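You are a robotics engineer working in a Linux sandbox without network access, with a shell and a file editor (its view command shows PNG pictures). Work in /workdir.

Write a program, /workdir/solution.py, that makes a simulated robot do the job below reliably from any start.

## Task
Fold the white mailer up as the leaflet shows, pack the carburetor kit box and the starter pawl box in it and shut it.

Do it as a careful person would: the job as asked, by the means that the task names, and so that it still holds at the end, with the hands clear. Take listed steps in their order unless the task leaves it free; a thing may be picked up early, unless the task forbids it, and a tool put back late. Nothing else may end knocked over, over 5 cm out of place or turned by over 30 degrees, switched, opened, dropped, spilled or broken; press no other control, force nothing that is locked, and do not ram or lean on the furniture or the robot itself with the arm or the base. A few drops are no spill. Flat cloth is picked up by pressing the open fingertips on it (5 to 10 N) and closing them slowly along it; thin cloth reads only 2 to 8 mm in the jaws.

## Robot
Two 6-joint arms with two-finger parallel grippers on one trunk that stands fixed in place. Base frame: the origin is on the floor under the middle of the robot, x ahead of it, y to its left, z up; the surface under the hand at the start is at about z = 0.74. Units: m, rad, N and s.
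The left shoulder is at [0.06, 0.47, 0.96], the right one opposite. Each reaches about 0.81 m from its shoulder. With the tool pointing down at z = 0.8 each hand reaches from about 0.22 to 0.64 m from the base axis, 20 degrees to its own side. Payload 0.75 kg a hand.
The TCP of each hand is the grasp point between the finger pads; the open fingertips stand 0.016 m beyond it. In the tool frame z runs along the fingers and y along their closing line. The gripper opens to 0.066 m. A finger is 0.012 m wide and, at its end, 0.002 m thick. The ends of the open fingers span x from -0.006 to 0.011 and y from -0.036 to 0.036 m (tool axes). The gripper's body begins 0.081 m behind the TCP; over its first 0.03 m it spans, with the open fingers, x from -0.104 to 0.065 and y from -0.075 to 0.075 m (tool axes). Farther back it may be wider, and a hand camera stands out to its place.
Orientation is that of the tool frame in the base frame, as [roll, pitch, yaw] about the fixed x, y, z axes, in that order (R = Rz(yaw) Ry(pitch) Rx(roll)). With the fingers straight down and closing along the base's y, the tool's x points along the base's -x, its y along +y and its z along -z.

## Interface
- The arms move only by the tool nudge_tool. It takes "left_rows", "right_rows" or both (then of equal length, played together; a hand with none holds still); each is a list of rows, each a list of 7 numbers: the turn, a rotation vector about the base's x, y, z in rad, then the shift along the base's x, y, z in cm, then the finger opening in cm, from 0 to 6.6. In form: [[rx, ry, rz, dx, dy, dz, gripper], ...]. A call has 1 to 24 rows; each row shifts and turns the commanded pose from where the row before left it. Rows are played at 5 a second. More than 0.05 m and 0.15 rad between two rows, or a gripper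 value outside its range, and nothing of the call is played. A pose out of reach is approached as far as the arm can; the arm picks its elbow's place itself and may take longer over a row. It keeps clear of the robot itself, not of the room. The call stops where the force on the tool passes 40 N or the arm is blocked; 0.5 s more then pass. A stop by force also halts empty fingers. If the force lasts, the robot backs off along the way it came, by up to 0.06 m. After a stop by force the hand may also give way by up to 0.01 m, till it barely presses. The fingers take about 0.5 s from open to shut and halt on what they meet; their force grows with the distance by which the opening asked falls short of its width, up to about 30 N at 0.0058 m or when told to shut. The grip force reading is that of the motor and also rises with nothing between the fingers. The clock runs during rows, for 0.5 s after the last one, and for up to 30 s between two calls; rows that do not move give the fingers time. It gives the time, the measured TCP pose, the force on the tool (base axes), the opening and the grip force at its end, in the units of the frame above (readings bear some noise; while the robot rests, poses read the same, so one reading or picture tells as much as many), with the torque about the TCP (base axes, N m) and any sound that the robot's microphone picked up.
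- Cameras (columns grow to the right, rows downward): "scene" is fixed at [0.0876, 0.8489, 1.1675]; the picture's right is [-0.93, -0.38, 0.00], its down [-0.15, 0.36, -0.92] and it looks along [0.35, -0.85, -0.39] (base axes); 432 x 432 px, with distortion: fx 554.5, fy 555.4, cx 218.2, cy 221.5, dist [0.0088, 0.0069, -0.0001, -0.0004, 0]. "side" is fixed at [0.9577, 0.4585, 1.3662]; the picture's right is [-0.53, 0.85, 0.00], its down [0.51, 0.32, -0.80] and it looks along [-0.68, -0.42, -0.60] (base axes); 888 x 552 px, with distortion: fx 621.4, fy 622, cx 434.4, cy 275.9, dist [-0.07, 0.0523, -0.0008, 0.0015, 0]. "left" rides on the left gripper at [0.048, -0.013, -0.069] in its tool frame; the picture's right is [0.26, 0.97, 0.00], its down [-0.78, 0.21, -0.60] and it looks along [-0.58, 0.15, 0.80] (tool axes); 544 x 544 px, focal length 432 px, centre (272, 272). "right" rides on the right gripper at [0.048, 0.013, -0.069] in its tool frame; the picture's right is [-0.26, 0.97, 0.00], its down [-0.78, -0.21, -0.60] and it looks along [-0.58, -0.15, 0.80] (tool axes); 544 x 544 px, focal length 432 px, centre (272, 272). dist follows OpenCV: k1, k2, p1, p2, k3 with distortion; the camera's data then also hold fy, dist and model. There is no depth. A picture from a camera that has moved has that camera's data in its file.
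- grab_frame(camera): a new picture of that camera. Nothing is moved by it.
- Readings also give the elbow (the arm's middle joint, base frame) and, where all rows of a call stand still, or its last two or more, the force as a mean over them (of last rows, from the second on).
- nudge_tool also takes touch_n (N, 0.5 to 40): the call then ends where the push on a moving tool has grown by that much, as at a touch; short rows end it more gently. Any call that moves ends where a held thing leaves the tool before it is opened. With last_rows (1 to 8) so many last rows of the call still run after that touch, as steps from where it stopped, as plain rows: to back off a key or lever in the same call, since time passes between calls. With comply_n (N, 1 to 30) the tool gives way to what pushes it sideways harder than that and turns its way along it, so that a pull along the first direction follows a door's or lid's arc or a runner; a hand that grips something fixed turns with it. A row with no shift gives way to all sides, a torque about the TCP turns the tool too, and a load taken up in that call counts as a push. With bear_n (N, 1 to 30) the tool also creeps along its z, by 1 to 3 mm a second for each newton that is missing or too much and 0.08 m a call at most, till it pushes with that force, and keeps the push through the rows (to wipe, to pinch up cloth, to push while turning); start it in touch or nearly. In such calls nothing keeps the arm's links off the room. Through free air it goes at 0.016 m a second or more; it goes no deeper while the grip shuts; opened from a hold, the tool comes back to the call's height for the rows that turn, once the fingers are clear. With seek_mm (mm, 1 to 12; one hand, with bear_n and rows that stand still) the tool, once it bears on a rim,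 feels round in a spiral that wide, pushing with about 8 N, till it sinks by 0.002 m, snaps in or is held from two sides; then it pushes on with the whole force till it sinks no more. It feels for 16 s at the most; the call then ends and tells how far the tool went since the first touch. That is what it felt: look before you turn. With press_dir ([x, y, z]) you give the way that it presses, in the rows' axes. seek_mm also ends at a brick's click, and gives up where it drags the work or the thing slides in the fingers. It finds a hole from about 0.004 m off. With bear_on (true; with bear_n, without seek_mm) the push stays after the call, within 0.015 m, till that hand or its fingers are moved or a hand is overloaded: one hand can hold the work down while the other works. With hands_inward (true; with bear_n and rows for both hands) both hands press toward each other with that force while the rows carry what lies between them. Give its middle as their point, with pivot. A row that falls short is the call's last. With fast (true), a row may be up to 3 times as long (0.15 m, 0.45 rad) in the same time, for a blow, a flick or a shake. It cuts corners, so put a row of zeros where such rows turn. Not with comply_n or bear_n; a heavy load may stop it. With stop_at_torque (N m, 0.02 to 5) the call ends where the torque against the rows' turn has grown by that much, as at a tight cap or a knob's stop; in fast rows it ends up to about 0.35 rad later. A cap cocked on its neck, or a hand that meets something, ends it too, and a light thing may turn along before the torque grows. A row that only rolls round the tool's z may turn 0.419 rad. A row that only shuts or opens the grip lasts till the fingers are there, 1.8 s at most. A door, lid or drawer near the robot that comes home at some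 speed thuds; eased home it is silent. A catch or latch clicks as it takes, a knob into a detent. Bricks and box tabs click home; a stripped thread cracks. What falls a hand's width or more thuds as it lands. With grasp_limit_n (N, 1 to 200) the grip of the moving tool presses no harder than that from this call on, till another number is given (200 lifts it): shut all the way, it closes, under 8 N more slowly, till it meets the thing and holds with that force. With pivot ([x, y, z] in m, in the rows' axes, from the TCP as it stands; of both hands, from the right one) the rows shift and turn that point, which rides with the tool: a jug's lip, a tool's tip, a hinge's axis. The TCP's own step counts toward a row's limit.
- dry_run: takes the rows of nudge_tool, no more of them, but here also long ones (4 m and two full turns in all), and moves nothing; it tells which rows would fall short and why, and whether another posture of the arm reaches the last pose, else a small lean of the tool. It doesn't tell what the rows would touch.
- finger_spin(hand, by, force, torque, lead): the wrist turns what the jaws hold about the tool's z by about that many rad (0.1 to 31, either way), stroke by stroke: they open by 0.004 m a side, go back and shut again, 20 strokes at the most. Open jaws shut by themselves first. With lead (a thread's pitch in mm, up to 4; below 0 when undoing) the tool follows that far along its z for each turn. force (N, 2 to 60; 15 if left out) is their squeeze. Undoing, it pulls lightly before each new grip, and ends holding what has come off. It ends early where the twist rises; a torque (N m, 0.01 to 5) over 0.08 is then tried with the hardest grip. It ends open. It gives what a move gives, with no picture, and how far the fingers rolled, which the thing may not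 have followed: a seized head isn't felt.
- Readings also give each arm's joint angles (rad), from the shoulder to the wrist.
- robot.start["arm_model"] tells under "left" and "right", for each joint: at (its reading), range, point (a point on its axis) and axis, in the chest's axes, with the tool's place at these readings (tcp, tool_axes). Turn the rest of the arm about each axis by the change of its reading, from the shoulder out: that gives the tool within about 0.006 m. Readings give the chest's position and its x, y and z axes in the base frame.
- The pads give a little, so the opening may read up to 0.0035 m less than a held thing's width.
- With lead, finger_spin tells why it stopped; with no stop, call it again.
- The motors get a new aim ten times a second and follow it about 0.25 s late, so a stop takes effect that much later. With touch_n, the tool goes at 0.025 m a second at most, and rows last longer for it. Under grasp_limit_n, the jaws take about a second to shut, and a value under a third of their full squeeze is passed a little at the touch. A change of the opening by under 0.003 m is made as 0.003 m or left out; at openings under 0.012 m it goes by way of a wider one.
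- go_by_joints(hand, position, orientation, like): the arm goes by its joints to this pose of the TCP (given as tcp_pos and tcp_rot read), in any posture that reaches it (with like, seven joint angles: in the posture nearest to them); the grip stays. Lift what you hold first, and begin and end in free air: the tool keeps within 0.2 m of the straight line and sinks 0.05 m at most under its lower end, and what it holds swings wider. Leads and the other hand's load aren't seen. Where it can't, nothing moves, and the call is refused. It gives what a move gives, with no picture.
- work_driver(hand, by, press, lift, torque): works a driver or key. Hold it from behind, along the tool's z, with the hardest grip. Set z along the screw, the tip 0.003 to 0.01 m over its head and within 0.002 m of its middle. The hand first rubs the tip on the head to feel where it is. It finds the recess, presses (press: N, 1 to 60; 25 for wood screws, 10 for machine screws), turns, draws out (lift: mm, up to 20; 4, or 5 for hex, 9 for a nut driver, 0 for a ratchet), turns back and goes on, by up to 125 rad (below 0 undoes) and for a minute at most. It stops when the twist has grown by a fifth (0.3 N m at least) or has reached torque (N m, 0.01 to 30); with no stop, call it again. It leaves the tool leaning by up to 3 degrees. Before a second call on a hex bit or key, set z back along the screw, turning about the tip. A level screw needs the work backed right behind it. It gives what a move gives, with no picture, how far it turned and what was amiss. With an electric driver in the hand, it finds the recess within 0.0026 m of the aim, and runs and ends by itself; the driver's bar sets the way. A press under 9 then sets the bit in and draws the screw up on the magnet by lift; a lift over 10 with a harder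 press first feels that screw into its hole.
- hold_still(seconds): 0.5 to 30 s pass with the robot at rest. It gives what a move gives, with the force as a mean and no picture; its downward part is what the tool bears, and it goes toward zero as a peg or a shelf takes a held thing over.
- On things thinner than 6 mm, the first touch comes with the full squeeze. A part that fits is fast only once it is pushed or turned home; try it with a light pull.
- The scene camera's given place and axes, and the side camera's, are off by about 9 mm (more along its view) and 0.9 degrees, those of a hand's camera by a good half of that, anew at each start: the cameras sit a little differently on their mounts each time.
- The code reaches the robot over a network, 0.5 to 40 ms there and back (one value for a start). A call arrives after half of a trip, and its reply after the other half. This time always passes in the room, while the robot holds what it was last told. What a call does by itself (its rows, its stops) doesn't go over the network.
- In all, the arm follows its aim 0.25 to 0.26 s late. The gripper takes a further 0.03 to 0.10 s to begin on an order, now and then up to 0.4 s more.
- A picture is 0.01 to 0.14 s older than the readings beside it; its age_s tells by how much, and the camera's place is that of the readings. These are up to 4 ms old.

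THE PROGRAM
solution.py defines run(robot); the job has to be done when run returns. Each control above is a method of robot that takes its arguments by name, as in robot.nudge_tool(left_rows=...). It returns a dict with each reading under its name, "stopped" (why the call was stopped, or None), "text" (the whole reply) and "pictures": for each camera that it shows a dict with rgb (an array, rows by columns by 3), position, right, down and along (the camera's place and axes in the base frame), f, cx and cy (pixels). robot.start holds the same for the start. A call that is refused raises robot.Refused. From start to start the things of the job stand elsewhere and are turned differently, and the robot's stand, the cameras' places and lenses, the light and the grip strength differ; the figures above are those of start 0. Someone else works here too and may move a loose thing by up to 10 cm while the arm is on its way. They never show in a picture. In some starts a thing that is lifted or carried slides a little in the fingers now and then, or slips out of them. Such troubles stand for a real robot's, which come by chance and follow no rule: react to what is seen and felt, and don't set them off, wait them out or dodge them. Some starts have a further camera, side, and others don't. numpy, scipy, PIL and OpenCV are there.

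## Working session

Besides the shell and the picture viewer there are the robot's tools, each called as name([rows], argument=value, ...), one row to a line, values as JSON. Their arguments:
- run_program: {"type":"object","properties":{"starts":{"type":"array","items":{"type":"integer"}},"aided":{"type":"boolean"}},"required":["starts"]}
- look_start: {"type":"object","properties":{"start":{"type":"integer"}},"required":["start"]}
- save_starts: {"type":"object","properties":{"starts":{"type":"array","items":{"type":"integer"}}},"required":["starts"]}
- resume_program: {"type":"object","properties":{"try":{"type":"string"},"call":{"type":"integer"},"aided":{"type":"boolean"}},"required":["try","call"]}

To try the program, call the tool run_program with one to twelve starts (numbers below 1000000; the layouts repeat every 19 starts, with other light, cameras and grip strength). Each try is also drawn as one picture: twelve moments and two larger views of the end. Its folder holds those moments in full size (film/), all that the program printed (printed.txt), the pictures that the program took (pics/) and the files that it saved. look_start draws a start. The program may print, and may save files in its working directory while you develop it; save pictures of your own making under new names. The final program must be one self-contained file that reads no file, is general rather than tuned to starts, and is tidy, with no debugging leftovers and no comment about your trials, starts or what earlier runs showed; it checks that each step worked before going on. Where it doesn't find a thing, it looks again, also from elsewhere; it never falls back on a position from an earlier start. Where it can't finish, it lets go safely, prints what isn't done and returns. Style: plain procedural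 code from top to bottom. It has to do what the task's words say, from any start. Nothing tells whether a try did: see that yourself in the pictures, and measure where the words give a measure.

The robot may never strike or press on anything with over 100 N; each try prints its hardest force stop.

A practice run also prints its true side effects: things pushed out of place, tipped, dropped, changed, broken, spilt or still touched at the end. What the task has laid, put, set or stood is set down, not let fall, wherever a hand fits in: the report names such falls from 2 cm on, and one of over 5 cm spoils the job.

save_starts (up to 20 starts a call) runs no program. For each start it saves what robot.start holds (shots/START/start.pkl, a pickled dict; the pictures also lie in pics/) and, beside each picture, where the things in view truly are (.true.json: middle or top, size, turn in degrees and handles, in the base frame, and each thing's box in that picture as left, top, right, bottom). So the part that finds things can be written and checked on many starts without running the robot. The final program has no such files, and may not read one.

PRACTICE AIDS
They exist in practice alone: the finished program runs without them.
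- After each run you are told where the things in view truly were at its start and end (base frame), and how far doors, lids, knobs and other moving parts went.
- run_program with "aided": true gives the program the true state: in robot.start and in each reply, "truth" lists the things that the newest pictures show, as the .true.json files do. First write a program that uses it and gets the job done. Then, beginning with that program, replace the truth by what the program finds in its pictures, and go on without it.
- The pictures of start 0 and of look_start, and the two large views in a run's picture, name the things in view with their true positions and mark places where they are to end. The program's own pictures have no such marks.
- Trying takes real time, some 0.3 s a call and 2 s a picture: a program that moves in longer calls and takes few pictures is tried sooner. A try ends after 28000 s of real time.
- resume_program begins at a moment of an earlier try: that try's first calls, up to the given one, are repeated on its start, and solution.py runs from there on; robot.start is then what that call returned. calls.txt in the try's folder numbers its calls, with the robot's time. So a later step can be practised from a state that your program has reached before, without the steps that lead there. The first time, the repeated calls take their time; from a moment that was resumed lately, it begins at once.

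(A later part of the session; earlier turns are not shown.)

```bash
cd /workdir; cat src/a_base.py src/b_model.py src/b_route.py
```

```text
import cv2
import numpy as np
from scipy.ndimage import map_coordinates
from scipy.optimize import least_squares
from scipy.spatial.transform import Rotation

# ---------------------------------------------------------------- figures

TABLE = 0.74
CARD = 0.0028
SIDE = {"left": 1, "right": -1}
OTHER = {"left": "right", "right": "left"}
FIXED = ("scene", "side")
EX, EY, EZ = np.eye(3)

UPPER_ARM, FOREARM, HAND = np.hypot(0.3, 0.06), 0.3, 0.1997
TIP = np.array([0.0036, 0.0, 0.016])  # middle of the fingers' ends, from the TCP
STIFFNESS = np.array([70.0, 265.0, 227.0, 78.0, 75.0, 30.0])  # of each joint, N m / rad
OPEN = 66.0

NOW = {}  # the robot, its last reply and what is known of the mailer
ARM = {}  # per hand: command, grip and calibration


class Stuck(Exception):
    """A step that cannot be finished."""


# ---------------------------------------------------------------- geometry

def unit(v):
    v = np.asarray(v, float)
    return v / np.linalg.norm(v)


def rot(v):
    return cv2.Rodrigues(np.asarray(v, float))[0]


def rotvec(R):
    return Rotation.from_matrix(R).as_rotvec()


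def turn(axis, degrees):
    return rot(np.asarray(axis, float) * np.radians(degrees))


def tilted(azimuth, tilt, spin=0.0):
    """Tool axes: leaning by tilt from straight down, pointing toward azimuth, spun about z."""
    return turn(EZ, azimuth) @ turn(EY, 180 - tilt) @ turn(EZ, spin)


def shoulder(hand):
    return np.array([0.06, 0.47 * SIDE[hand], 0.96])


def forward(hand, q):
    """TCP pose for six joint angles."""
    s = -SIDE[hand]
    R = rot(EZ * s * q[0]) @ rot(EY * q[1])
    p = shoulder(hand) + R @ [0.06, 0, 0.3]
    R = R @ rot(EY * q[2]) @ rot(EZ * s * q[3])
    p = p + R[:, 2] * FOREARM
    R = R @ rot(EY * q[4]) @ rot(EZ * s * q[5])
    return p + R[:, 2] * HAND, R


def inverse(hand, p, R):
    """Joint angles for a TCP pose; the arm is stretched out where the pose is too far."""
    s = -SIDE[hand]
    w = p - HAND * R[:, 2] - shoulder(hand)
    d = min(np.linalg.norm(w), UPPER_ARM + FOREARM - 1e-5)
    heading, crank = np.arctan2(w[1], w[0]), np.arctan2(0.06, 0.3)
    lift = np.arctan2(np.hypot(w[0], w[1]), w[2]) - crank
    lift -= np.arccos((UPPER_ARM ** 2 + d * d - FOREARM ** 2) / (2 * UPPER_ARM * d))
    elbow = np.pi + crank - np.arccos((UPPER_ARM ** 2 + FOREARM ** 2 - d * d) / (2 * UPPER_ARM * FOREARM))
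    M = (rot(EZ * heading) @ rot(EY * (lift + elbow))).T @ R
    return np.array([s * heading, lift, elbow, s * np.arctan2(M[1, 2], M[0, 2]),
                     np.arccos(np.clip(M[2, 2], -1, 1)), s * np.arctan2(M[2, 1], -M[2, 0])])


def tip_from_joints(hand, q, cal=None):
    """True fingertip pose for joint readings. cal: joint offsets, shoulder shift, tool shift."""
    cal = ARM[hand]["cal"] if cal is None else cal
    p, R = forward(hand, q + cal[:6])
    return p + cal[6:9] + R @ (TIP + cal[9:12]), R


def joints_for_tip(hand, pose):
    cal = ARM[hand]["cal"]
    p, R = pose
    return inverse(hand, p - cal[6:9] - R @ (TIP + cal[9:12]), R) - cal[:6]


def read_pose(hand, reply):
    return np.array(reply[hand + "_tcp_pos"]), Rotation.from_euler("xyz", reply[hand + "_tcp_rot"]).as_matrix()


def joints(hand):
    return inverse(hand, *read_pose(hand, NOW["reply"]))


def tip(hand):
    return tip_from_joints(hand, joints(hand))


def reachable(hand, pose):
    q = joints_for_tip(hand, pose)
    return q[1] < 1.2 and 0.5 < q[2] < 2.45 and abs(q[3]) < 2.6 and 0.2 < q[4] < 2.1 and abs(q[5]) < 2.95


def jacobian(hand, q):
    return np.array([tip_from_joints(hand, q + step)[0] - tip_from_joints(hand, q - step)[0]
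                     for step in np.eye(6) * 1e-4]).T / 2e-4


def pressed(hand, pose, force):
    """The pose to aim at, so that the soft arm pushes with this force on something at that pose."""
    q = joints_for_tip(hand, pose)
    return tip_from_joints(hand, q + jacobian(hand, q).T @ force / STIFFNESS)


def droop(q):
    """How far each joint gives under the arm's own weight."""
    s, c = np.sin(q[1] + q[2]), np.cos(q[1] + q[2])
    elbow = 0.06 * np.cos(q[1]) + 0.3 * np.sin(q[1])
    hand = 0.3 * s + 0.1 * (np.cos(q[4]) * s + np.sin(q[4]) * np.cos(q[3]) * c)
    return np.array([0, 0.063 * elbow + 0.026 * hand, 0.03 * hand, -0.02 * np.sin(q[4]) * np.sin(q[3]) * s,
                     0.007 * (np.sin(q[4]) * c + np.cos(q[4]) * np.cos(q[3]) * s), 0])


def trail(q):
    """How far each joint trails its aim by friction."""
    return np.array([5.5, 4.0, 6.2, 1.2, 2.0, 5.5]) * 1e-3 + np.abs(droop(q)) * [0, 0.5, 0.2, 0.1, 0, 0]


def blend(a, b, t):
    return a[0] + (b[0] - a[0]) * t, rot(rotvec(b[1] @ a[1].T) * t) @ a[1]


# ---------------------------------------------------------------- moving

def begin(robot):
    NOW.update(robot=robot, reply=robot.start, place=None, folds=dict.fromkeys(PANELS, 0.0), boxes={}, leaflet=0.58,
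               carrying=None, clicks=0, packed=[])
    for hand in SIDE:
        ARM[hand] = dict(cal=np.zeros(15), sag=np.zeros(6), mount=nominal_mount(hand), pictures=[],
                         grip=round(robot.start[hand + "_finger_gap"] * 1000, 1))
    command_anew({hand: park_pose(hand) for hand in outward(SIDE)})


def restart_command(hand):
    """After a stop the robot's command is the measured pose."""
    ARM[hand].update(command=read_pose(hand, NOW["reply"]), aim=joints(hand), goal=tip(hand), way=np.zeros(6))


def command_anew(poses):
    """Send both hands to fingertip poses given outright, so that the rows' starting point is known."""
    for _ in range(3):
        stopped = False
        for hand, pose in poses.items():
            q = joints_for_tip(hand, pose)
            p, R = forward(hand, q - droop(q) - ARM[hand]["sag"])
            try:
                NOW["reply"] = NOW["robot"].go_by_joints(
                    hand=hand, position=p.tolist(), orientation=Rotation.from_matrix(R).as_euler("xyz").tolist(),
                    like=list(NOW["reply"][hand + "_joint angles"]))
                ARM[hand].update(command=(p, R), aim=q, goal=pose, way=np.zeros(6))
                stopped |= bool(NOW["reply"]["stopped"])
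            except NOW["robot"].Refused:
                trace(("REFUSED", hand))
                restart_command(hand)
        if not stopped:
            return
    for hand in poses:
        restart_command(hand)


def play(paths, grips=None, free=False, **options):
    """Play one fingertip pose a row, leading each joint by its friction. True if not stopped.

    After a move in free air the joints' sag is learnt from where they came to rest.
    """
    count = len(next(iter(paths.values())))
    for first in range(0, count, 24):
        rows = {}
        for hand, path in paths.items():
            arm = ARM[hand]
            rows[hand + "_rows"] = []
            for i in range(first, min(first + 24, count)):
                if grips and hand in grips:
                    arm["grip"] = float(np.broadcast_to(grips[hand], count)[i])
                q = joints_for_tip(hand, path[i])
                arm["way"] = np.clip(arm["way"] + (q - arm["aim"]) / 0.001, -1, 1)
                p, R = forward(hand, q - droop(q) - arm["sag"] + arm["way"] * trail(q))
                spin, shift = rotvec(R @ arm["command"][1].T), p - arm["command"][0]
                spin *= min(1, 0.148 / (np.linalg.norm(spin) + 1e-9))
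                shift *= min(1, 0.049 / (np.linalg.norm(shift) + 1e-9))
                rows[hand + "_rows"].append([*map(float, spin), *map(float, shift * 100), arm["grip"] / 10])
                arm.update(aim=q, goal=path[i], command=(arm["command"][0] + shift, rot(spin) @ arm["command"][1]))
        try:
            reply = NOW["reply"] = NOW["robot"].nudge_tool(**rows, **options)
        except NOW["robot"].Refused as refusal:
            raise Stuck("a move was refused (%s)" % refusal)
        NOW["clicks"] += "click" in reply["text"]
        if "left the tool" in (reply["stopped"] or ""):
            row = min(first + int(reply["stopped"].split()[3]), count) - 1
            command_anew({hand: paths[hand][row] if hand in paths else ARM[hand]["goal"] for hand in SIDE})
            rest = {hand: np.broadcast_to(values, count)[row:] for hand, values in (grips or {}).items()}
            return not NOW["carrying"] and play({hand: path[row:] for hand, path in paths.items()}, rest, **options)
        if reply["stopped"] or any("hand out of reach" in key for key in reply):
            for hand in SIDE if reply["stopped"] else paths:
                restart_command(hand)
            return not reply["stopped"] and all(np.linalg.norm(tip(hand)[0] - paths[hand][-1][0]) < 0.015 for hand in paths)
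    if free:
        for hand in paths:
            arm = ARM[hand]
            arm["aim"] = joints(hand)
            arm["sag"] += 0.5 * (arm["aim"] - inverse(hand, *arm["command"]) - droop(arm["aim"])
                                 + arm["way"] * trail(arm["aim"]) - arm["sag"])
    return True


def spaced(hand, poses, step):
    """Distance along a chain of poses from the hand's last goal on, in rows of step mm."""
    chain = [ARM[hand]["goal"]] + poses
    return [max(np.linalg.norm(b[0] - a[0]) * 1000 / step, np.linalg.norm(rotvec(b[1] @ a[1].T)) / 0.1)
            for a, b in zip(chain, chain[1:])]


def move(step=15.0, grips=None, free=False, options=None, **goals):
    """Straight lines through each hand's pose or list of poses, both hands in step."""
    goals = {hand: goal if isinstance(goal, list) else [goal] for hand, goal in goals.items()}
    legs = max(len(poses) for poses in goals.values())
    goals = {hand: poses + poses[-1:] * (legs - len(poses)) for hand, poses in goals.items()}
    counts = np.ceil(np.max([spaced(hand, poses, step) for hand, poses in goals.items()], axis=0) + 1e-6)
    paths = {}
    for hand, poses in goals.items():
        chain = [ARM[hand]["goal"]] + poses
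        paths[hand] = [blend(a, b, k / n) for a, b, n in zip(chain, chain[1:], counts) for k in np.arange(1, n + 1)]
    return play(paths, grips, free, **(options or {}))


def settle(*hands, within=0.0015):
    """In free air: correct until the fingertips are where they were sent."""
    for _ in range(3):
        off = [hand for hand in hands if np.linalg.norm(tip(hand)[0] - ARM[hand]["goal"][0]) > within]
        if not off:
            return
        play({hand: [ARM[hand]["goal"]] * 2 for hand in off}, free=True)


def grip(rows=3, options=None, **openings):
    play({hand: [ARM[hand]["goal"]] * rows for hand in openings}, openings, **(options or {}))


def gap(hand):
    return NOW["reply"][hand + "_finger_gap"] * 1000


# ---------------------------------------------------------------- the mailer's shape

def mirrored(points, sx=1, sy=1):
    points = [(x * sx, y * sy) for x, y in points]
    return points if sx * sy > 0 else points[::-1]


def blank_panels():
    """name: (parent, point on the crease, its axis, outline), in mm on the flat blank.

    X runs to the right along the floor, Y toward the lid.
    """
    ear = [(85, 55), (128, 55), (131.5, 58.5), (131.5, 102.5), (107, 117.5), (85, 118.7)]
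    panels = {
        "floor": (None, (0, 0), (1, 0), [(-88.2, -51.5), (88.2, -51.5), (88.2, 51.5), (-88.2, 51.5)]),
        "front": ("floor", (0, -51.5), (-1, 0), [(-85, -120.5), (-10, -120.5), (-7, -113.8), (0, -111), (7, -113.8),
                                                 (10, -120.5), (85, -120.5), (85, -51.5), (-85, -51.5)]),
        "back": ("floor", (0, 51.5), (1, 0), [(-85, 51.5), (85, 51.5), (85, 120.7), (-85, 120.7)]),
        "lid": ("back", (0, 120.7), (1, 0), [(-77, 120.7), (77, 120.7), (77, 220.1), (-77, 220.1)]),
        "flap": ("lid", (0, 220.1), (1, 0), [(-72, 220.1), (72, 220.1), (70, 262), (67.5, 272), (60, 279.5), (50, 282),
                                             (-50, 282), (-60, 279.5), (-67.5, 272), (-70, 262)])}
    for hand, side in SIDE.items():
        s = -side
        for name, parent, x, outline in (
                ("front ear", "front", 85, mirrored(ear, 1, -1)),
                ("back ear", "back", 85, ear),
                ("outer", "floor", 88.2, [(88.2, -53), (157.3, -53), (157.3, 53), (88.2, 53)]),
                ("top", hand + " outer", 157.3, [(157.3, -49.5), (164.1, -49.3), (164.1, 49.3), (157.3, 49.5)]),
                ("inner", hand + " top", 164.1, [(164.1, -49.3), (231.5, -46.2), (231.5, -9), (234.3, -8), (234.3, 8),
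                                                 (231.5, 9), (231.5, 46.2), (164.1, 49.3)]),
                ("wing", "lid", 77, [(77, 123), (86, 124), (96, 127.5), (108, 134), (122, 146.5), (136, 164.5),
                                     (136, 191.5), (77, 213.5)])):
            panels[hand + " " + name] = (parent, (x * s, 0), (0, -s), mirrored(outline, s))
    return panels


PANELS = blank_panels()


def panel_frames(place, folds):
    """Each panel's (R, t) from the flat blank (m, z = 0 in mid card) to the base frame."""
    frames = {"floor": (rot(EZ * place[2]), np.array([place[0], place[1], TABLE + CARD / 2]))}
    for name, (parent, point, axis, _) in PANELS.items():
        if parent:
            R0, t0 = frames[parent]
            point, R = np.array([*point, 0]) / 1000, turn([*axis, 0], folds.get(name, 0))
            frames[name] = (R0 @ R, t0 + R0 @ (point - R @ point))
    return frames


def blank_outline(step):
    """Points (m) on the flat blank's rim, with their outward normals."""
    polygons = [np.array(panel[3], np.float32) for panel in PANELS.values()]
    points, normals = [], []
    for polygon in polygons:
        for a, b in zip(polygon, np.roll(polygon, -1, 0)):
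            length = np.linalg.norm(b - a)
            normal, count = np.array([b[1] - a[1], a[0] - b[0]]) / length, max(int(length / step), 1)
            for t in (np.arange(count) + 0.5) / count:
                p = a + (b - a) * t
                beyond = tuple(map(float, p + normal * 5))
                if length > 3 and all(cv2.pointPolygonTest(other, beyond, False) < 0 for other in polygons):
                    points.append([*p / 1000, CARD / 2])
                    normals.append([*normal, 0])
    return np.array(points), np.array(normals)


RIM, RIM_OUT = blank_outline(5)


def blank_map():
    """The flat blank at 2 px a mm from (-300, -200) on: each panel's number, and 255 off the card."""
    labels = np.full((1100, 1200), 255, np.uint8)
    for number, panel in enumerate(PANELS.values()):
        cv2.fillPoly(labels, [np.round((np.array(panel[3]) + [300, 200]) * 2).astype(np.int32)], number)
    return labels


LABELS = blank_map()
OFF_CARD = (cv2.distanceTransform((LABELS == 255).astype(np.uint8), cv2.DIST_L2, 5)
            - cv2.distanceTransform(cv2.erode(cv2.dilate((LABELS < 255).astype(np.uint8), np.ones((9, 9))), np.ones((9, 9))), cv2.DIST_L2, 5)) / 2


def on_blank(chart, points):
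    """What a chart of the flat blank holds at these points (mm)."""
    cells = np.clip((points[..., :2] + [300, 200]) * 2 + 0.5, 0, [1199, 1099]).astype(int)
    return chart[cells[..., 1], cells[..., 0]]


def off_card(points):
    """How far (mm) these points lie outside the flat blank; inside it, less than zero."""
    return on_blank(OFF_CARD, points)


def at(x, y, z):
    """Base-frame point for mm in the mailer's frame, z from the table."""
    place = NOW["place"]
    return np.array([place[0], place[1], TABLE]) + rot(EZ * place[2]) @ np.array([x, y, z]) / 1000


def pose_at(point, axes):
    """Fingertip pose from a point (mm) and tool axes in the mailer's frame."""
    return at(*point), rot(EZ * NOW["place"][2]) @ axes


def in_mailer(p):
    return (p - at(0, 0, 0)) @ rot(EZ * NOW["place"][2]) * 1000


# ---------------------------------------------------------------- ways through free air

def hand_blocks(hand, opening):
    """The gripper as boxes (low corner, high corner) in the fingertip frame."""
    lens = -13 * SIDE[hand]
    blocks = [[(-24, -77, -117), (26, 77, -90)], [(20, lens - 12, -109), (63, lens + 12, -87)],
              [(-115, -35, -155), (-40, 35, -110)], [(-42, -38, -250), (30, 38, -117)]]
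    for x0, x1, y0, y1, z0, z1 in ((-9, 8, 0, 7, -14, 0), (-15, 12, 1, 14, -30, -14),
                                   (-22, 17, 3, 22, -48, -30), (-29, 24, 5, 28, -90, -48)):
        blocks += [[(x0, opening / 2 + y0, z0), (x1, opening / 2 + y1, z1)],
                   [(x0, -opening / 2 - y1, z0), (x1, -opening / 2 - y0, z1)]]
    return np.array(blocks, float) / 1000


def lattice(low, high, step):
    axes = [np.linspace(a, b, int((b - a) / step) + 2) for a, b in zip(low, high)]
    return np.stack(np.meshgrid(*axes), -1).reshape(-1, len(axes))


def forearm_points(hand, q, pose):
    R = rot(EZ * -SIDE[hand] * q[0]) @ rot(EY * q[1])
    elbow, wrist = shoulder(hand) + R @ [0.06, 0, 0.3], pose[0] - pose[1][:, 2] * (HAND + TIP[2])
    return wrist + np.linspace(0, 1, 7)[:, None] * (elbow - wrist)


def panel_points(outline):
    polygon = np.array(outline, np.float32)
    points = [p for p in lattice(polygon.min(0), polygon.max(0), 14)
              if cv2.pointPolygonTest(polygon, (float(p[0]), float(p[1])), False) >= 0]
    return np.c_[np.vstack([points, polygon]) / 1000, np.zeros(len(points) + len(polygon))]


PANEL_POINTS = {name: panel_points(panel[3]) for name, panel in PANELS.items()}


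def obstacles(hand):
    """Points on the mailer, the small boxes and the other arm, and each point's radius."""
    other = OTHER[hand]
    p, R = pose = tip(other)
    points = [p + lattice(*block, 0.025) @ R.T for block in hand_blocks(other, gap(other))]
    if NOW["place"] is not None:
        points += [t + PANEL_POINTS[name] @ R.T for name, (R, t) in panel_frames(NOW["place"], NOW["folds"]).items()]
    for box in (box for box in NOW["boxes"].values() if box is not NOW["carrying"]):
        points.append(box["middle"] + lattice(-box["size"] / 2, box["size"] / 2, 0.02) @ rot(EZ * box["yaw"]).T)
    points = np.vstack(points + [forearm_points(other, joints(other), pose)])
    return points, np.r_[np.zeros(len(points) - 7), np.full(7, 0.05)]


def room(hand, q, blocks, points, radii):
    """How far (m) the arm at these joint angles is from everything else."""
    p, R = pose = tip_from_joints(hand, q)
    near = np.linalg.norm(points - p + R[:, 2] * 0.11, axis=1) < 0.23
    local = ((points[near] - p) @ R)[:, None]
    beyond = np.maximum(blocks[:, 0] - local, local - blocks[:, 1])
    gaps = np.linalg.norm(np.maximum(beyond, 0), axis=2) + np.minimum(beyond.max(2), 0) - radii[near, None]
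    arm = np.linalg.norm(points[:, None] - forearm_points(hand, q, pose), axis=2) - radii[:, None] - 0.045
    picks = np.array(np.meshgrid([0, 1], [0, 1], [0, 1])).reshape(3, -1).T
    x, y, z = (p + blocks[:, picks, [0, 1, 2]].reshape(-1, 3) @ R.T).T
    return min(gaps.min(initial=1), arm.min(), z.min() - TABLE - 0.005, np.maximum(x - 0.17, z - 0.825).min(),
               np.hypot(x - 0.06, np.abs(y) - 0.47).min() - 0.08, (NOW["leaflet"] + 0.3 * (z - TABLE) - x).min())


def travel(a, b):
    """Roughly how far (m) the hand's parts go between two sets of joint angles."""
    return np.linalg.norm((b - a) * [0.5, 0.5, 0.45, 0.2, 0.25, 0.14])


def route(hand, start, end, opening):
    """Joint angles to pass on a clear way, by two random trees that grow toward each other."""
    blocks, (points, radii) = hand_blocks(hand, opening), obstacles(hand)
    ends = [(q, room(hand, q, blocks, points, radii) - 0.003) for q in (start, end)]

    def clear(a, b):
        count = int(travel(a, b) / 0.012) + 1
        for q in a + (b - a) * np.arange(1, count + 1)[:, None] / count:
            needed = min([0.025] + [space + 0.2 * travel(q, tight) for tight, space in ends])
            if room(hand, q, blocks, points, radii) < needed:
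                return False
        return True

    if clear(start, end):
        return [start, end]
    random, trees = np.random.default_rng(0), [[[start]], [[end]]]
    for k in range(1200):
        mine, theirs = trees[k % 2], trees[1 - k % 2]
        target = start + (end - start) * random.uniform() + random.normal(size=6) * [0.3, 0.25, 0.3, 0.3, 0.3, 0.3]
        target = np.clip(target, [-3, -3, 0.5, -2.7, 0.25, -2.95], [3, 1.2, 2.45, 2.7, 2.0, 2.95])
        branch = min(mine, key=lambda way: travel(way[-1], target))
        new = branch[-1] + (target - branch[-1]) * min(1, random.uniform(0.03, 0.15) / travel(branch[-1], target))
        if not clear(branch[-1], new):
            continue
        mine.append(branch + [new])
        meeting = min(theirs, key=lambda way: travel(way[-1], new))
        if clear(new, meeting[-1]):
            way = mine[-1] + meeting[::-1] if k % 2 == 0 else meeting + mine[-1][::-1]
            short = [0]
            while short[-1] < len(way) - 1:
                short.append(next(i for i in range(len(way) - 1, short[-1], -1)
                                  if i == short[-1] + 1 or clear(way[short[-1]], way[i])))
            return [way[i] for i in short]
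    raise Stuck("no clear way for the %s hand" % hand)


def fly(hand, pose, opening=None):
    """Through free air and round what stands in the way, joint by joint."""
    opening = ARM[hand]["grip"] if opening is None else opening
    way = route(hand, joints_for_tip(hand, ARM[hand]["goal"]), joints_for_tip(hand, pose),
                opening if opening > 0 else max(gap(hand), 0) * (ARM[hand]["grip"] == 0))
    path = []
    for a, b in zip(way, way[1:]):
        poses = [tip_from_joints(hand, a + (b - a) * t) for t in np.linspace(0, 1, 9)]
        count = 2 + int(8 * max(max(np.linalg.norm(u[0] - v[0]) / 0.03, np.linalg.norm(rotvec(u[1] @ v[1].T)) / 0.115)
                                for u, v in zip(poses, poses[1:])))
        path += [tip_from_joints(hand, a + (b - a) * t) for t in [*np.arange(1, count) / count, 1 - 0.3 / count, 1]]
    if not play({hand: path}, {hand: opening}, free=True):
        raise Stuck("the %s hand was stopped on its way" % hand)
```

```bash
cd /workdir; cat src/c_see.py src/d_cal.py
```

```text
# ---------------------------------------------------------------- cameras

def camera_as_read(picture):
    axes = np.c_[picture["right"], picture["down"], picture["along"]]
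    return np.array(picture["position"], float), Rotation.from_matrix(axes).as_matrix()


def project(points, camera, picture):
    local = (points - camera[0]) @ camera[1]
    depth = np.maximum(local[..., 2], 1e-3)
    x, y = local[..., 0] / depth, local[..., 1] / depth
    if "dist" in picture:
        k1, k2, p1, p2, k3 = picture["dist"]
        r = np.minimum(x * x + y * y, 1.2)
        m = 1 + k1 * r + k2 * r * r + k3 * r ** 3
        x, y = x * m + 2 * p1 * x * y + p2 * (r + 2 * x * x), y * m + p1 * (r + 2 * y * y) + 2 * p2 * x * y
    return np.stack([x * picture["f"] + picture["cx"] - 0.5,
                     y * picture.get("fy", picture["f"]) + picture["cy"] - 0.5], -1)


def sample(image, uv):
    return map_coordinates(image, [uv[..., 1], uv[..., 0]], order=1, mode="nearest")


def inside(uv, picture, margin=3):
    height, width = picture["rgb"].shape[:2]
    return (uv.min(-1) > margin) & (uv[..., 0] < width - 1 - margin) & (uv[..., 1] < height - 1 - margin)


def nominal_mount(hand):
    """The hand camera's pose in the fingertip frame, as designed."""
    s = SIDE[hand]
    axes = np.c_[[0.256 * s, 0.9666, 0], [-0.7757, 0.2056 * s, -0.5967], [-0.5768, 0.1528 * s, 0.8024]]
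    return np.array([0.0478, -0.0127 * s, -0.0692]) - TIP, Rotation.from_matrix(axes).as_matrix()


def hand_camera(hand, q, cal=None):
    cal = ARM[hand]["cal"] if cal is None else cal
    p, R = tip_from_joints(hand, q, cal)
    place, axes = ARM[hand]["mount"]
    return p + R @ place, R @ rot(cal[12:15]) @ axes


def snap(name):
    """A new picture; a hand's picture carries the joint readings and the finger opening."""
    picture = dict(NOW["robot"].grab_frame(camera=name)["pictures"][name], name=name)
    if name in SIDE:
        picture.update(joints=joints(name), gap=gap(name))
    return picture


def camera_of(picture):
    if picture["name"] in SIDE:
        return hand_camera(picture["name"], picture["joints"])
    return NOW.get(picture["name"]) or camera_as_read(picture)


def strongest_steps(image, uv, normals, reach, skip=None):
    """Along each normal, where the image falls most steeply, and by how much."""
    s = np.arange(-reach - 2, reach + 2.1, 0.5)
    spots = uv[:, None] + normals[:, None] * s[None, :, None]
    values = sample(image, spots)
    fall, s = values[:, :-4] - values[:, 4:], s[2:-2]
    if skip is not None:
        fall[sample(skip, spots)[:, 2:-2] > 0] = 0
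    best = np.argmax(fall * (1 - 0.3 * np.abs(s) / (reach + 2)), 1)
    top = fall[np.arange(len(best)), best]
    weight = np.maximum(fall - 0.6 * top[:, None], 0) * (np.abs(np.arange(len(s)) - best[:, None]) < 5)
    return uv + normals * ((weight * s).sum(1) / (weight.sum(1) + 1e-9))[:, None], top


def finger_edges(picture, mount):
    """Pixels on the fingers' outlines near their ends, with outward normals."""
    corners = np.array([[8.5, 2.3, 0], [16.6, 19.8, -40], [8.5, 0, 0], [-1.3, 0, 0], [-15.7, 4.1, -40]])
    points, normals = [], []
    for s in (-1, 1):
        ends = (corners + [-TIP[0] * 1000, picture["gap"] / 2, 0]) * [1, s, 1] / 1000
        for a, b, sign, count in ((0, 1, 1, 12), (2, 3, -1, 6), (3, 4, -1, 12)):
            uv = project(ends[a] + (ends[b] - ends[a]) * np.linspace(0.1, 0.8, count)[:, None], mount, picture)
            along = unit(uv[-1] - uv[0])
            points.append(uv)
            normals.append(np.tile(np.array([along[1], -along[0]]) * s * sign, (count, 1)))
    return np.vstack(points), np.vstack(normals)


def fit_mount(hand, pictures):
    """Where the camera sits on the hand, from the open fingers' outlines in its pictures."""
    place, axes = nominal_mount(hand)
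    picture = pictures[0]
    red = np.percentile([p["rgb"][..., 0] for p in pictures], 75, axis=0)
    dark = -cv2.GaussianBlur(np.minimum(red, 130).astype(np.float32), (0, 0), 0.8)
    x = np.zeros(6)

    def mount(x):
        return place + x[:3] * 0.004, rot(x[3:] * 0.007) @ axes

    for reach in (70, 50, 30, 15, 8, 4, 3):
        uv, normals = finger_edges(picture, mount(x))
        found, fall = strongest_steps(dark, uv, normals, reach)
        good = (fall > 12) & inside(uv, picture)
        x = least_squares(lambda x: np.r_[((finger_edges(picture, mount(x))[0] - found) * normals).sum(1)[good]
                                          / max(reach / 6, 0.5), x], x, loss="soft_l1").x
    ARM[hand]["mount"] = mount(x)


def finger_mask(picture):
    """Where the picture's own fingers may be."""
    mask = np.zeros(picture["rgb"].shape[:2], np.uint8)
    if picture["name"] in SIDE:
        body = np.array([[-6.5, -1, 1.5], [6.5, -1, 1.5], [-6.5, 4, 1.5], [6.5, 4, 1.5], [-24, 2, -50], [18, 2, -50],
                         [-24, 26, -50], [18, 26, -50], [-33, 2, -75], [20, 2, -62], [-33, 36, -75], [20, 36, -62]])
        for s in (-1, 1):
            uv = project((body + [0, picture["gap"] / 2, 0]) * [1, s, 1] / 1000, ARM[picture["name"]]["mount"], picture)
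            cv2.fillConvexPoly(mask, cv2.convexHull(np.clip(uv, -5000, 5000).astype(np.int32)), 1)
    return mask


def from_above(picture, camera, xs, ys, height):
    """The picture laid on a level plane (rows along ys, columns along xs), and where it is valid."""
    gx, gy = np.meshgrid(xs, ys)
    points = np.dstack([gx, gy, np.full_like(gx, height)])
    uv = project(points, camera, picture).astype(np.float32)
    rgb = cv2.remap(cv2.GaussianBlur(picture["rgb"], (0, 0), 0.8), uv[..., 0], uv[..., 1], cv2.INTER_LINEAR)
    hidden = cv2.remap(finger_mask(picture), uv[..., 0], uv[..., 1], cv2.INTER_NEAREST)
    ahead = (points - camera[0]) @ camera[1][:, 2] > 0.02
    return rgb.astype(np.float32), inside(uv, picture) & ahead & (hidden == 0)


# ---------------------------------------------------------------- the flat blank

def paleness(rgb):
    """High on white card and paper, low on wood, whether lit or shaded."""
    return np.log((rgb[..., 2] + 6.0) / (rgb[..., 0] + 6.0))


def pale_limit(picture):
    """The paleness midway between that of the wood and that of the card, for this picture's camera."""
    key = "limit " + picture["name"]
    if key not in NOW:
        uv = [project(at(0, 0, 0) + (RIM + RIM_OUT * 0.008 * way) @ rot(EZ * NOW["place"][2]).T, camera_of(picture), picture) for way in (1, -1)]
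        NOW[key] = np.mean([np.median(sample(paleness(picture["rgb"]), u[inside(u, picture)])) for u in uv])
    return NOW[key]


def search_blank(picture, camera, near=None):
    """The flat blank's place (x, y, yaw) whose rim best parts pale card from brown wood."""
    cell = 0.004
    xs, ys = np.arange(-0.15, 0.9, cell), np.arange(-0.7, 0.7, cell)
    rgb, valid = from_above(picture, camera, xs, ys, TABLE + CARD)
    valid &= rgb[..., 0] > 45
    pale = paleness(rgb)
    weight = cv2.GaussianBlur(valid.astype(np.float32), (0, 0), 1.5)
    pale = cv2.GaussianBlur(pale * valid, (0, 0), 1.5) / (weight + 1e-3)
    slope = np.dstack([cv2.Sobel(pale, -1, 1, 0), cv2.Sobel(pale, -1, 0, 1)]) / 8
    slope *= ((weight > 0.8) / np.maximum(np.linalg.norm(slope, axis=2), 0.05))[..., None]
    half, best = 75, (-1.0, None)
    yaws = np.arange(-180, 180, 3.0) if near is None else np.degrees(near[2]) + np.arange(-21, 22, 3.0)
    gx, gy = np.meshgrid(xs[half:-half], ys[half:-half])
    allowed = gx > 0.12 if near is None else np.hypot(gx - near[0], gy - near[1]) < 0.13
    for yaw in yaws:
        R = turn(EZ, yaw)
        spots = np.round((RIM @ R.T)[:, :2] / cell).astype(int) + half
        pattern = np.zeros((2 * half + 1, 2 * half + 1, 2), np.float32)
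        pattern[spots[:, 1], spots[:, 0]] = -(RIM_OUT @ R.T)[:, :2]
        score = cv2.matchTemplate(slope.astype(np.float32), pattern, cv2.TM_CCORR) * allowed / len(RIM)
        k = np.unravel_index(score.argmax(), score.shape)
        if score[k] > best[0]:
            best = (float(score[k]), np.array([gx[k], gy[k], np.radians(yaw)]))
    return best


def fit_camera_to_blank(picture, camera, place, reaches=(30, 20, 12, 8, 5, 4, 3)):
    """The camera's pose in the blank's frame, its covariance and the count of rim points that fit."""
    R, t = panel_frames(place, {})["floor"]
    start = (R.T @ (camera[0] - t), R.T @ camera[1])
    rgb = picture["rgb"].astype(np.float32)
    blue = cv2.GaussianBlur(np.log(rgb[..., 2] + 8), (0, 0), 0.8)
    skip = finger_mask(picture) | cv2.dilate((cv2.blur(rgb[..., 0], (3, 3)) < 40).astype(np.uint8), np.ones((5, 5)))
    x = np.zeros(6)

    def moved(x):
        return start[0] + x[:3], rot(x[3:]) @ start[1]

    for reach in reaches:
        uv = project(RIM, moved(x), picture)
        along = project(RIM + np.cross(EZ, RIM_OUT) * 1e-3, moved(x), picture) - uv
        normals = -np.c_[along[:, 1], -along[:, 0]] / (np.linalg.norm(along, axis=1)[:, None] + 1e-9)
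        facing = ((moved(x)[0] - RIM) * RIM_OUT).sum(1) > 0
        rim = RIM - np.outer(facing, EZ) * CARD * 0.3
        found, fall = strongest_steps(blue, uv, normals, reach, skip)
        seen = inside(uv, picture) & (sample(skip, uv) == 0)
        good = seen & (fall > 0.15)
        if good.sum() < 25:
            return None
        scale = max(reach / 6, 0.5) * np.where(facing[good], 3.0, 1.0)
        fit = least_squares(lambda x: np.r_[((project(rim[good], moved(x), picture) - found[good])
                                             * normals[good]).sum(1) / scale, x[:3] / 0.02, x[3:] / 0.08],
                            x, loss="cauchy", x_scale=[0.01] * 3 + [0.03] * 3)
        x = fit.x
    fitting = int((np.abs(fit.fun[:-6]) < 2.5).sum())
    if fitting < 0.6 * seen.sum():
        return None
    return moved(x), np.linalg.inv(fit.jac.T @ fit.jac) * 4, fitting


def fit_arms(views, place):
    """Both arms' calibration and the blank's place, from pictures with known poses over the blank."""
    spread = np.array([0.02] * 3 + [0.07] * 3 + [0.005] * 3 + [0.001] * 3 + [0.005] * 3)
    weights = [np.linalg.inv(np.linalg.cholesky(cov + np.diag([4e-4 ** 2] * 3 + [1.5e-3 ** 2] * 3)))
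               for _, _, cov in views]

    def unpack(x):
        both = np.r_[np.zeros(6), x[30:33] * 0.005, np.zeros(6)]
        return ({"left": x[:15] * spread + both, "right": x[15:30] * spread + both},
                place + x[33:] * [0.05, 0.05, 0.2])

    def errors(x):
        cals, where = unpack(x)
        R, t = rot(EZ * where[2]), np.array([where[0], where[1], TABLE + CARD / 2])
        out = [x]
        for (picture, seen, _), weight in zip(views, weights):
            p, axes = hand_camera(picture["name"], picture["joints"], cals[picture["name"]])
            out.append(weight @ np.r_[R.T @ (p - t) - seen[0], rotvec(R.T @ axes @ seen[1].T)])
        return np.concatenate(out)

    x = least_squares(errors, np.zeros(36), max_nfev=8).x
    fit = least_squares(errors, x, loss="soft_l1", f_scale=2.0, max_nfev=25)
    cals, NOW["place"] = unpack(fit.x)
    for hand in SIDE:
        ARM[hand]["cal"] = cals[hand]
        ARM[hand]["goal"] = tip_from_joints(hand, ARM[hand]["aim"])
    return np.linalg.norm(fit.fun[36:].reshape(-1, 6), axis=1)


# ---------------------------------------------------------------- first look and calibration

# ways to look at the blank: veer from the shoulder's line, tilt, spin (degrees), and distance (m)
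VIEWS = [(0, 0, 0, 0.36), (20, 30, 60, 0.24), (-25, 25, 90, 0.33), (25, 42, 130, 0.3),
         (25, 25, -90, 0.33), (0, 10, -45, 0.24), (-25, 42, -130, 0.3), (0, 30, -110, 0.22)]


def park_pose(hand):
    return np.array([0.32, 0.36 * SIDE[hand], 0.97]), tilted(-20 * SIDE[hand], 0)


def heading(hand, point):
    d = point - shoulder(hand)
    return np.degrees(np.arctan2(d[1], d[0]))


def view_pose(hand, target, axes, distance):
    """The fingertip pose with these axes whose camera looks at target from that distance."""
    place, camera_axes = ARM[hand]["mount"]
    return target - axes @ camera_axes[:, 2] * distance - axes @ place, axes


def roomy(hand, pose):
    """In reach, and clear of everything."""
    return reachable(hand, pose) and room(hand, joints_for_tip(hand, pose), hand_blocks(hand, OPEN), *obstacles(hand)) > 0.018


def outward(hands):
    """The hands in the order in which they should leave the work: the innermost first."""
    return sorted(hands, key=lambda hand: SIDE[hand] * tip(hand)[0][1])


def retreat():
    """Let go and draw both hands back."""
    NOW["carrying"] = None
    command_anew({hand: tip(hand) for hand in SIDE})
    grip(4, {"grasp_limit_n": 200}, **{hand: min(max(gap(hand) + 12, 30), OPEN) for hand in SIDE})
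    for hand in SIDE:
        pose = raised(tip(hand), 4)
        if pose[0][2] < TABLE + 0.17:
            move(step=10, **{hand: [pose, drawn_back(pose, 75)]})


def fly_empty(hand, pose):
    """Fly the open hand to a pose, drawing back and starting afresh if it is held up."""
    try:
        fly(hand, pose, OPEN)
    except Stuck:
        retreat()
        fly(hand, pose, OPEN)


def park(*hands):
    for hand in outward(hands):
        fly_empty(hand, park_pose(hand))


def find_blank():
    """The flat blank's rough place, from the fixed cameras and, if need be, from the hands'."""
    pictures = [snap(name) for name in FIXED if name in NOW["robot"].start["pictures"]]
    score, place = max((search_blank(p, camera_of(p)) for p in pictures), key=lambda found: found[0])
    for hand, x in (("left", 0.34), ("right", 0.34), ("left", 0.44), ("right", 0.44)):
        if score > 0.3:
            break
        fly_empty(hand, view_pose(hand, np.array([x, 0, TABLE]), tilted(-60 * SIDE[hand], 0), 0.42))
        picture = snap(hand)
        score, place = max((score, place), search_blank(picture, camera_of(picture)), key=lambda found: found[0])
        park(hand)
    trace(("blank", score, place))
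    if score < 0.2:
        raise Stuck("the flat mailer was not found")
    NOW["place"] = place


def blank_view(picture, reaches=(30, 20, 12, 8, 5, 4, 3)):
    camera = camera_of(picture)
    return fit_camera_to_blank(picture, camera, search_blank(picture, camera, NOW["place"])[1], reaches)


def fixed_views():
    """Pictures of the fixed cameras, each with the camera's pose over the flat blank, or None."""
    pictures = [snap(name) for name in FIXED if name in NOW["robot"].start["pictures"]]
    return [(picture, blank_view(picture, (12, 8, 5, 4, 3, 2))) for picture in pictures]


def blank_pictures(hand, angles):
    pictures, side = [], SIDE[hand]
    for veer, tilt, spin, distance in angles:
        targets = [at(0, 45, 0) + EY * side * back for back in (0, 0.04, 0.08, 0.12)]
        poses = (view_pose(hand, target, tilted(heading(hand, target) + veer * side, tilt, spin * side), distance)
                 for target in targets)
        pose = next((pose for pose in poses if roomy(hand, pose)), None)
        if pose:
            fly_empty(hand, pose)
            pictures.append(snap(hand))
    park(hand)
    if pictures:
        ARM[hand]["pictures"] += pictures
        fit_mount(hand, ARM[hand]["pictures"])
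    return pictures


def calibrate(angles):
    """Learn from pictures of the flat blank where the hands and the fixed cameras truly are. Gives the pictures."""
    for _ in range(3):
        before = fixed_views()
        pictures = blank_pictures("left", angles) + blank_pictures("right", angles)
        after = fixed_views()
        shifts = [np.median(np.abs(project(RIM, old[0], picture) - project(RIM, new[0], picture))) if old and new else 99
                  for (picture, old), (_, new) in zip(before, after) if old or new]
        views = [(picture, *fit[:2]) for picture, fit in zip(pictures, map(blank_view, pictures)) if fit]
        trace(("cal", len(pictures), len(views), np.round(shifts, 1).tolist()))
        if min(shifts, default=0) < 1.5 and min(sum(view[0]["name"] == hand for view in views) for hand in SIDE) > 1:
            break
        find_blank()
        angles = VIEWS
    else:
        raise Stuck("the hands' cameras did not see the flat mailer well")
    errors = fit_arms(views, NOW["place"])
    trace(("cal", np.round(errors, 1).tolist(), [np.round(ARM[h]["cal"] * 1000).astype(int).tolist() for h in SIDE]))
    R, t = panel_frames(NOW["place"], {})["floor"]
    for picture, fit in after:
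        if fit:
            NOW[picture["name"]] = (t + R @ fit[0][0], R @ fit[0][1])
    return pictures + [picture for picture, _ in after]


def find_leaflet(pictures):
    """How far ahead the leaflet's foot stands: the first long run of paper beyond the blank."""
    cell = 0.004
    xs, ys = np.arange(0.45, 0.85, cell), np.arange(-0.45, 0.45, cell)
    local = in_mailer(np.dstack([*np.meshgrid(xs, ys), np.full((len(ys), len(xs)), TABLE)]))
    votes, seen = 0, 0
    for picture in pictures:
        rgb, valid = from_above(picture, camera_of(picture), xs, ys, TABLE)
        valid &= rgb[..., 0] > 45
        votes, seen = votes + (valid & (paleness(rgb) > pale_limit(picture))), seen + valid
    paper = (votes > 0.5 * seen) & (off_card(local) > 12)
    runs = np.flatnonzero(paper.sum(0) * cell > 0.12)
    if len(runs):
        NOW["leaflet"] = max(xs[runs[0]] - 0.008, 0.56)
```

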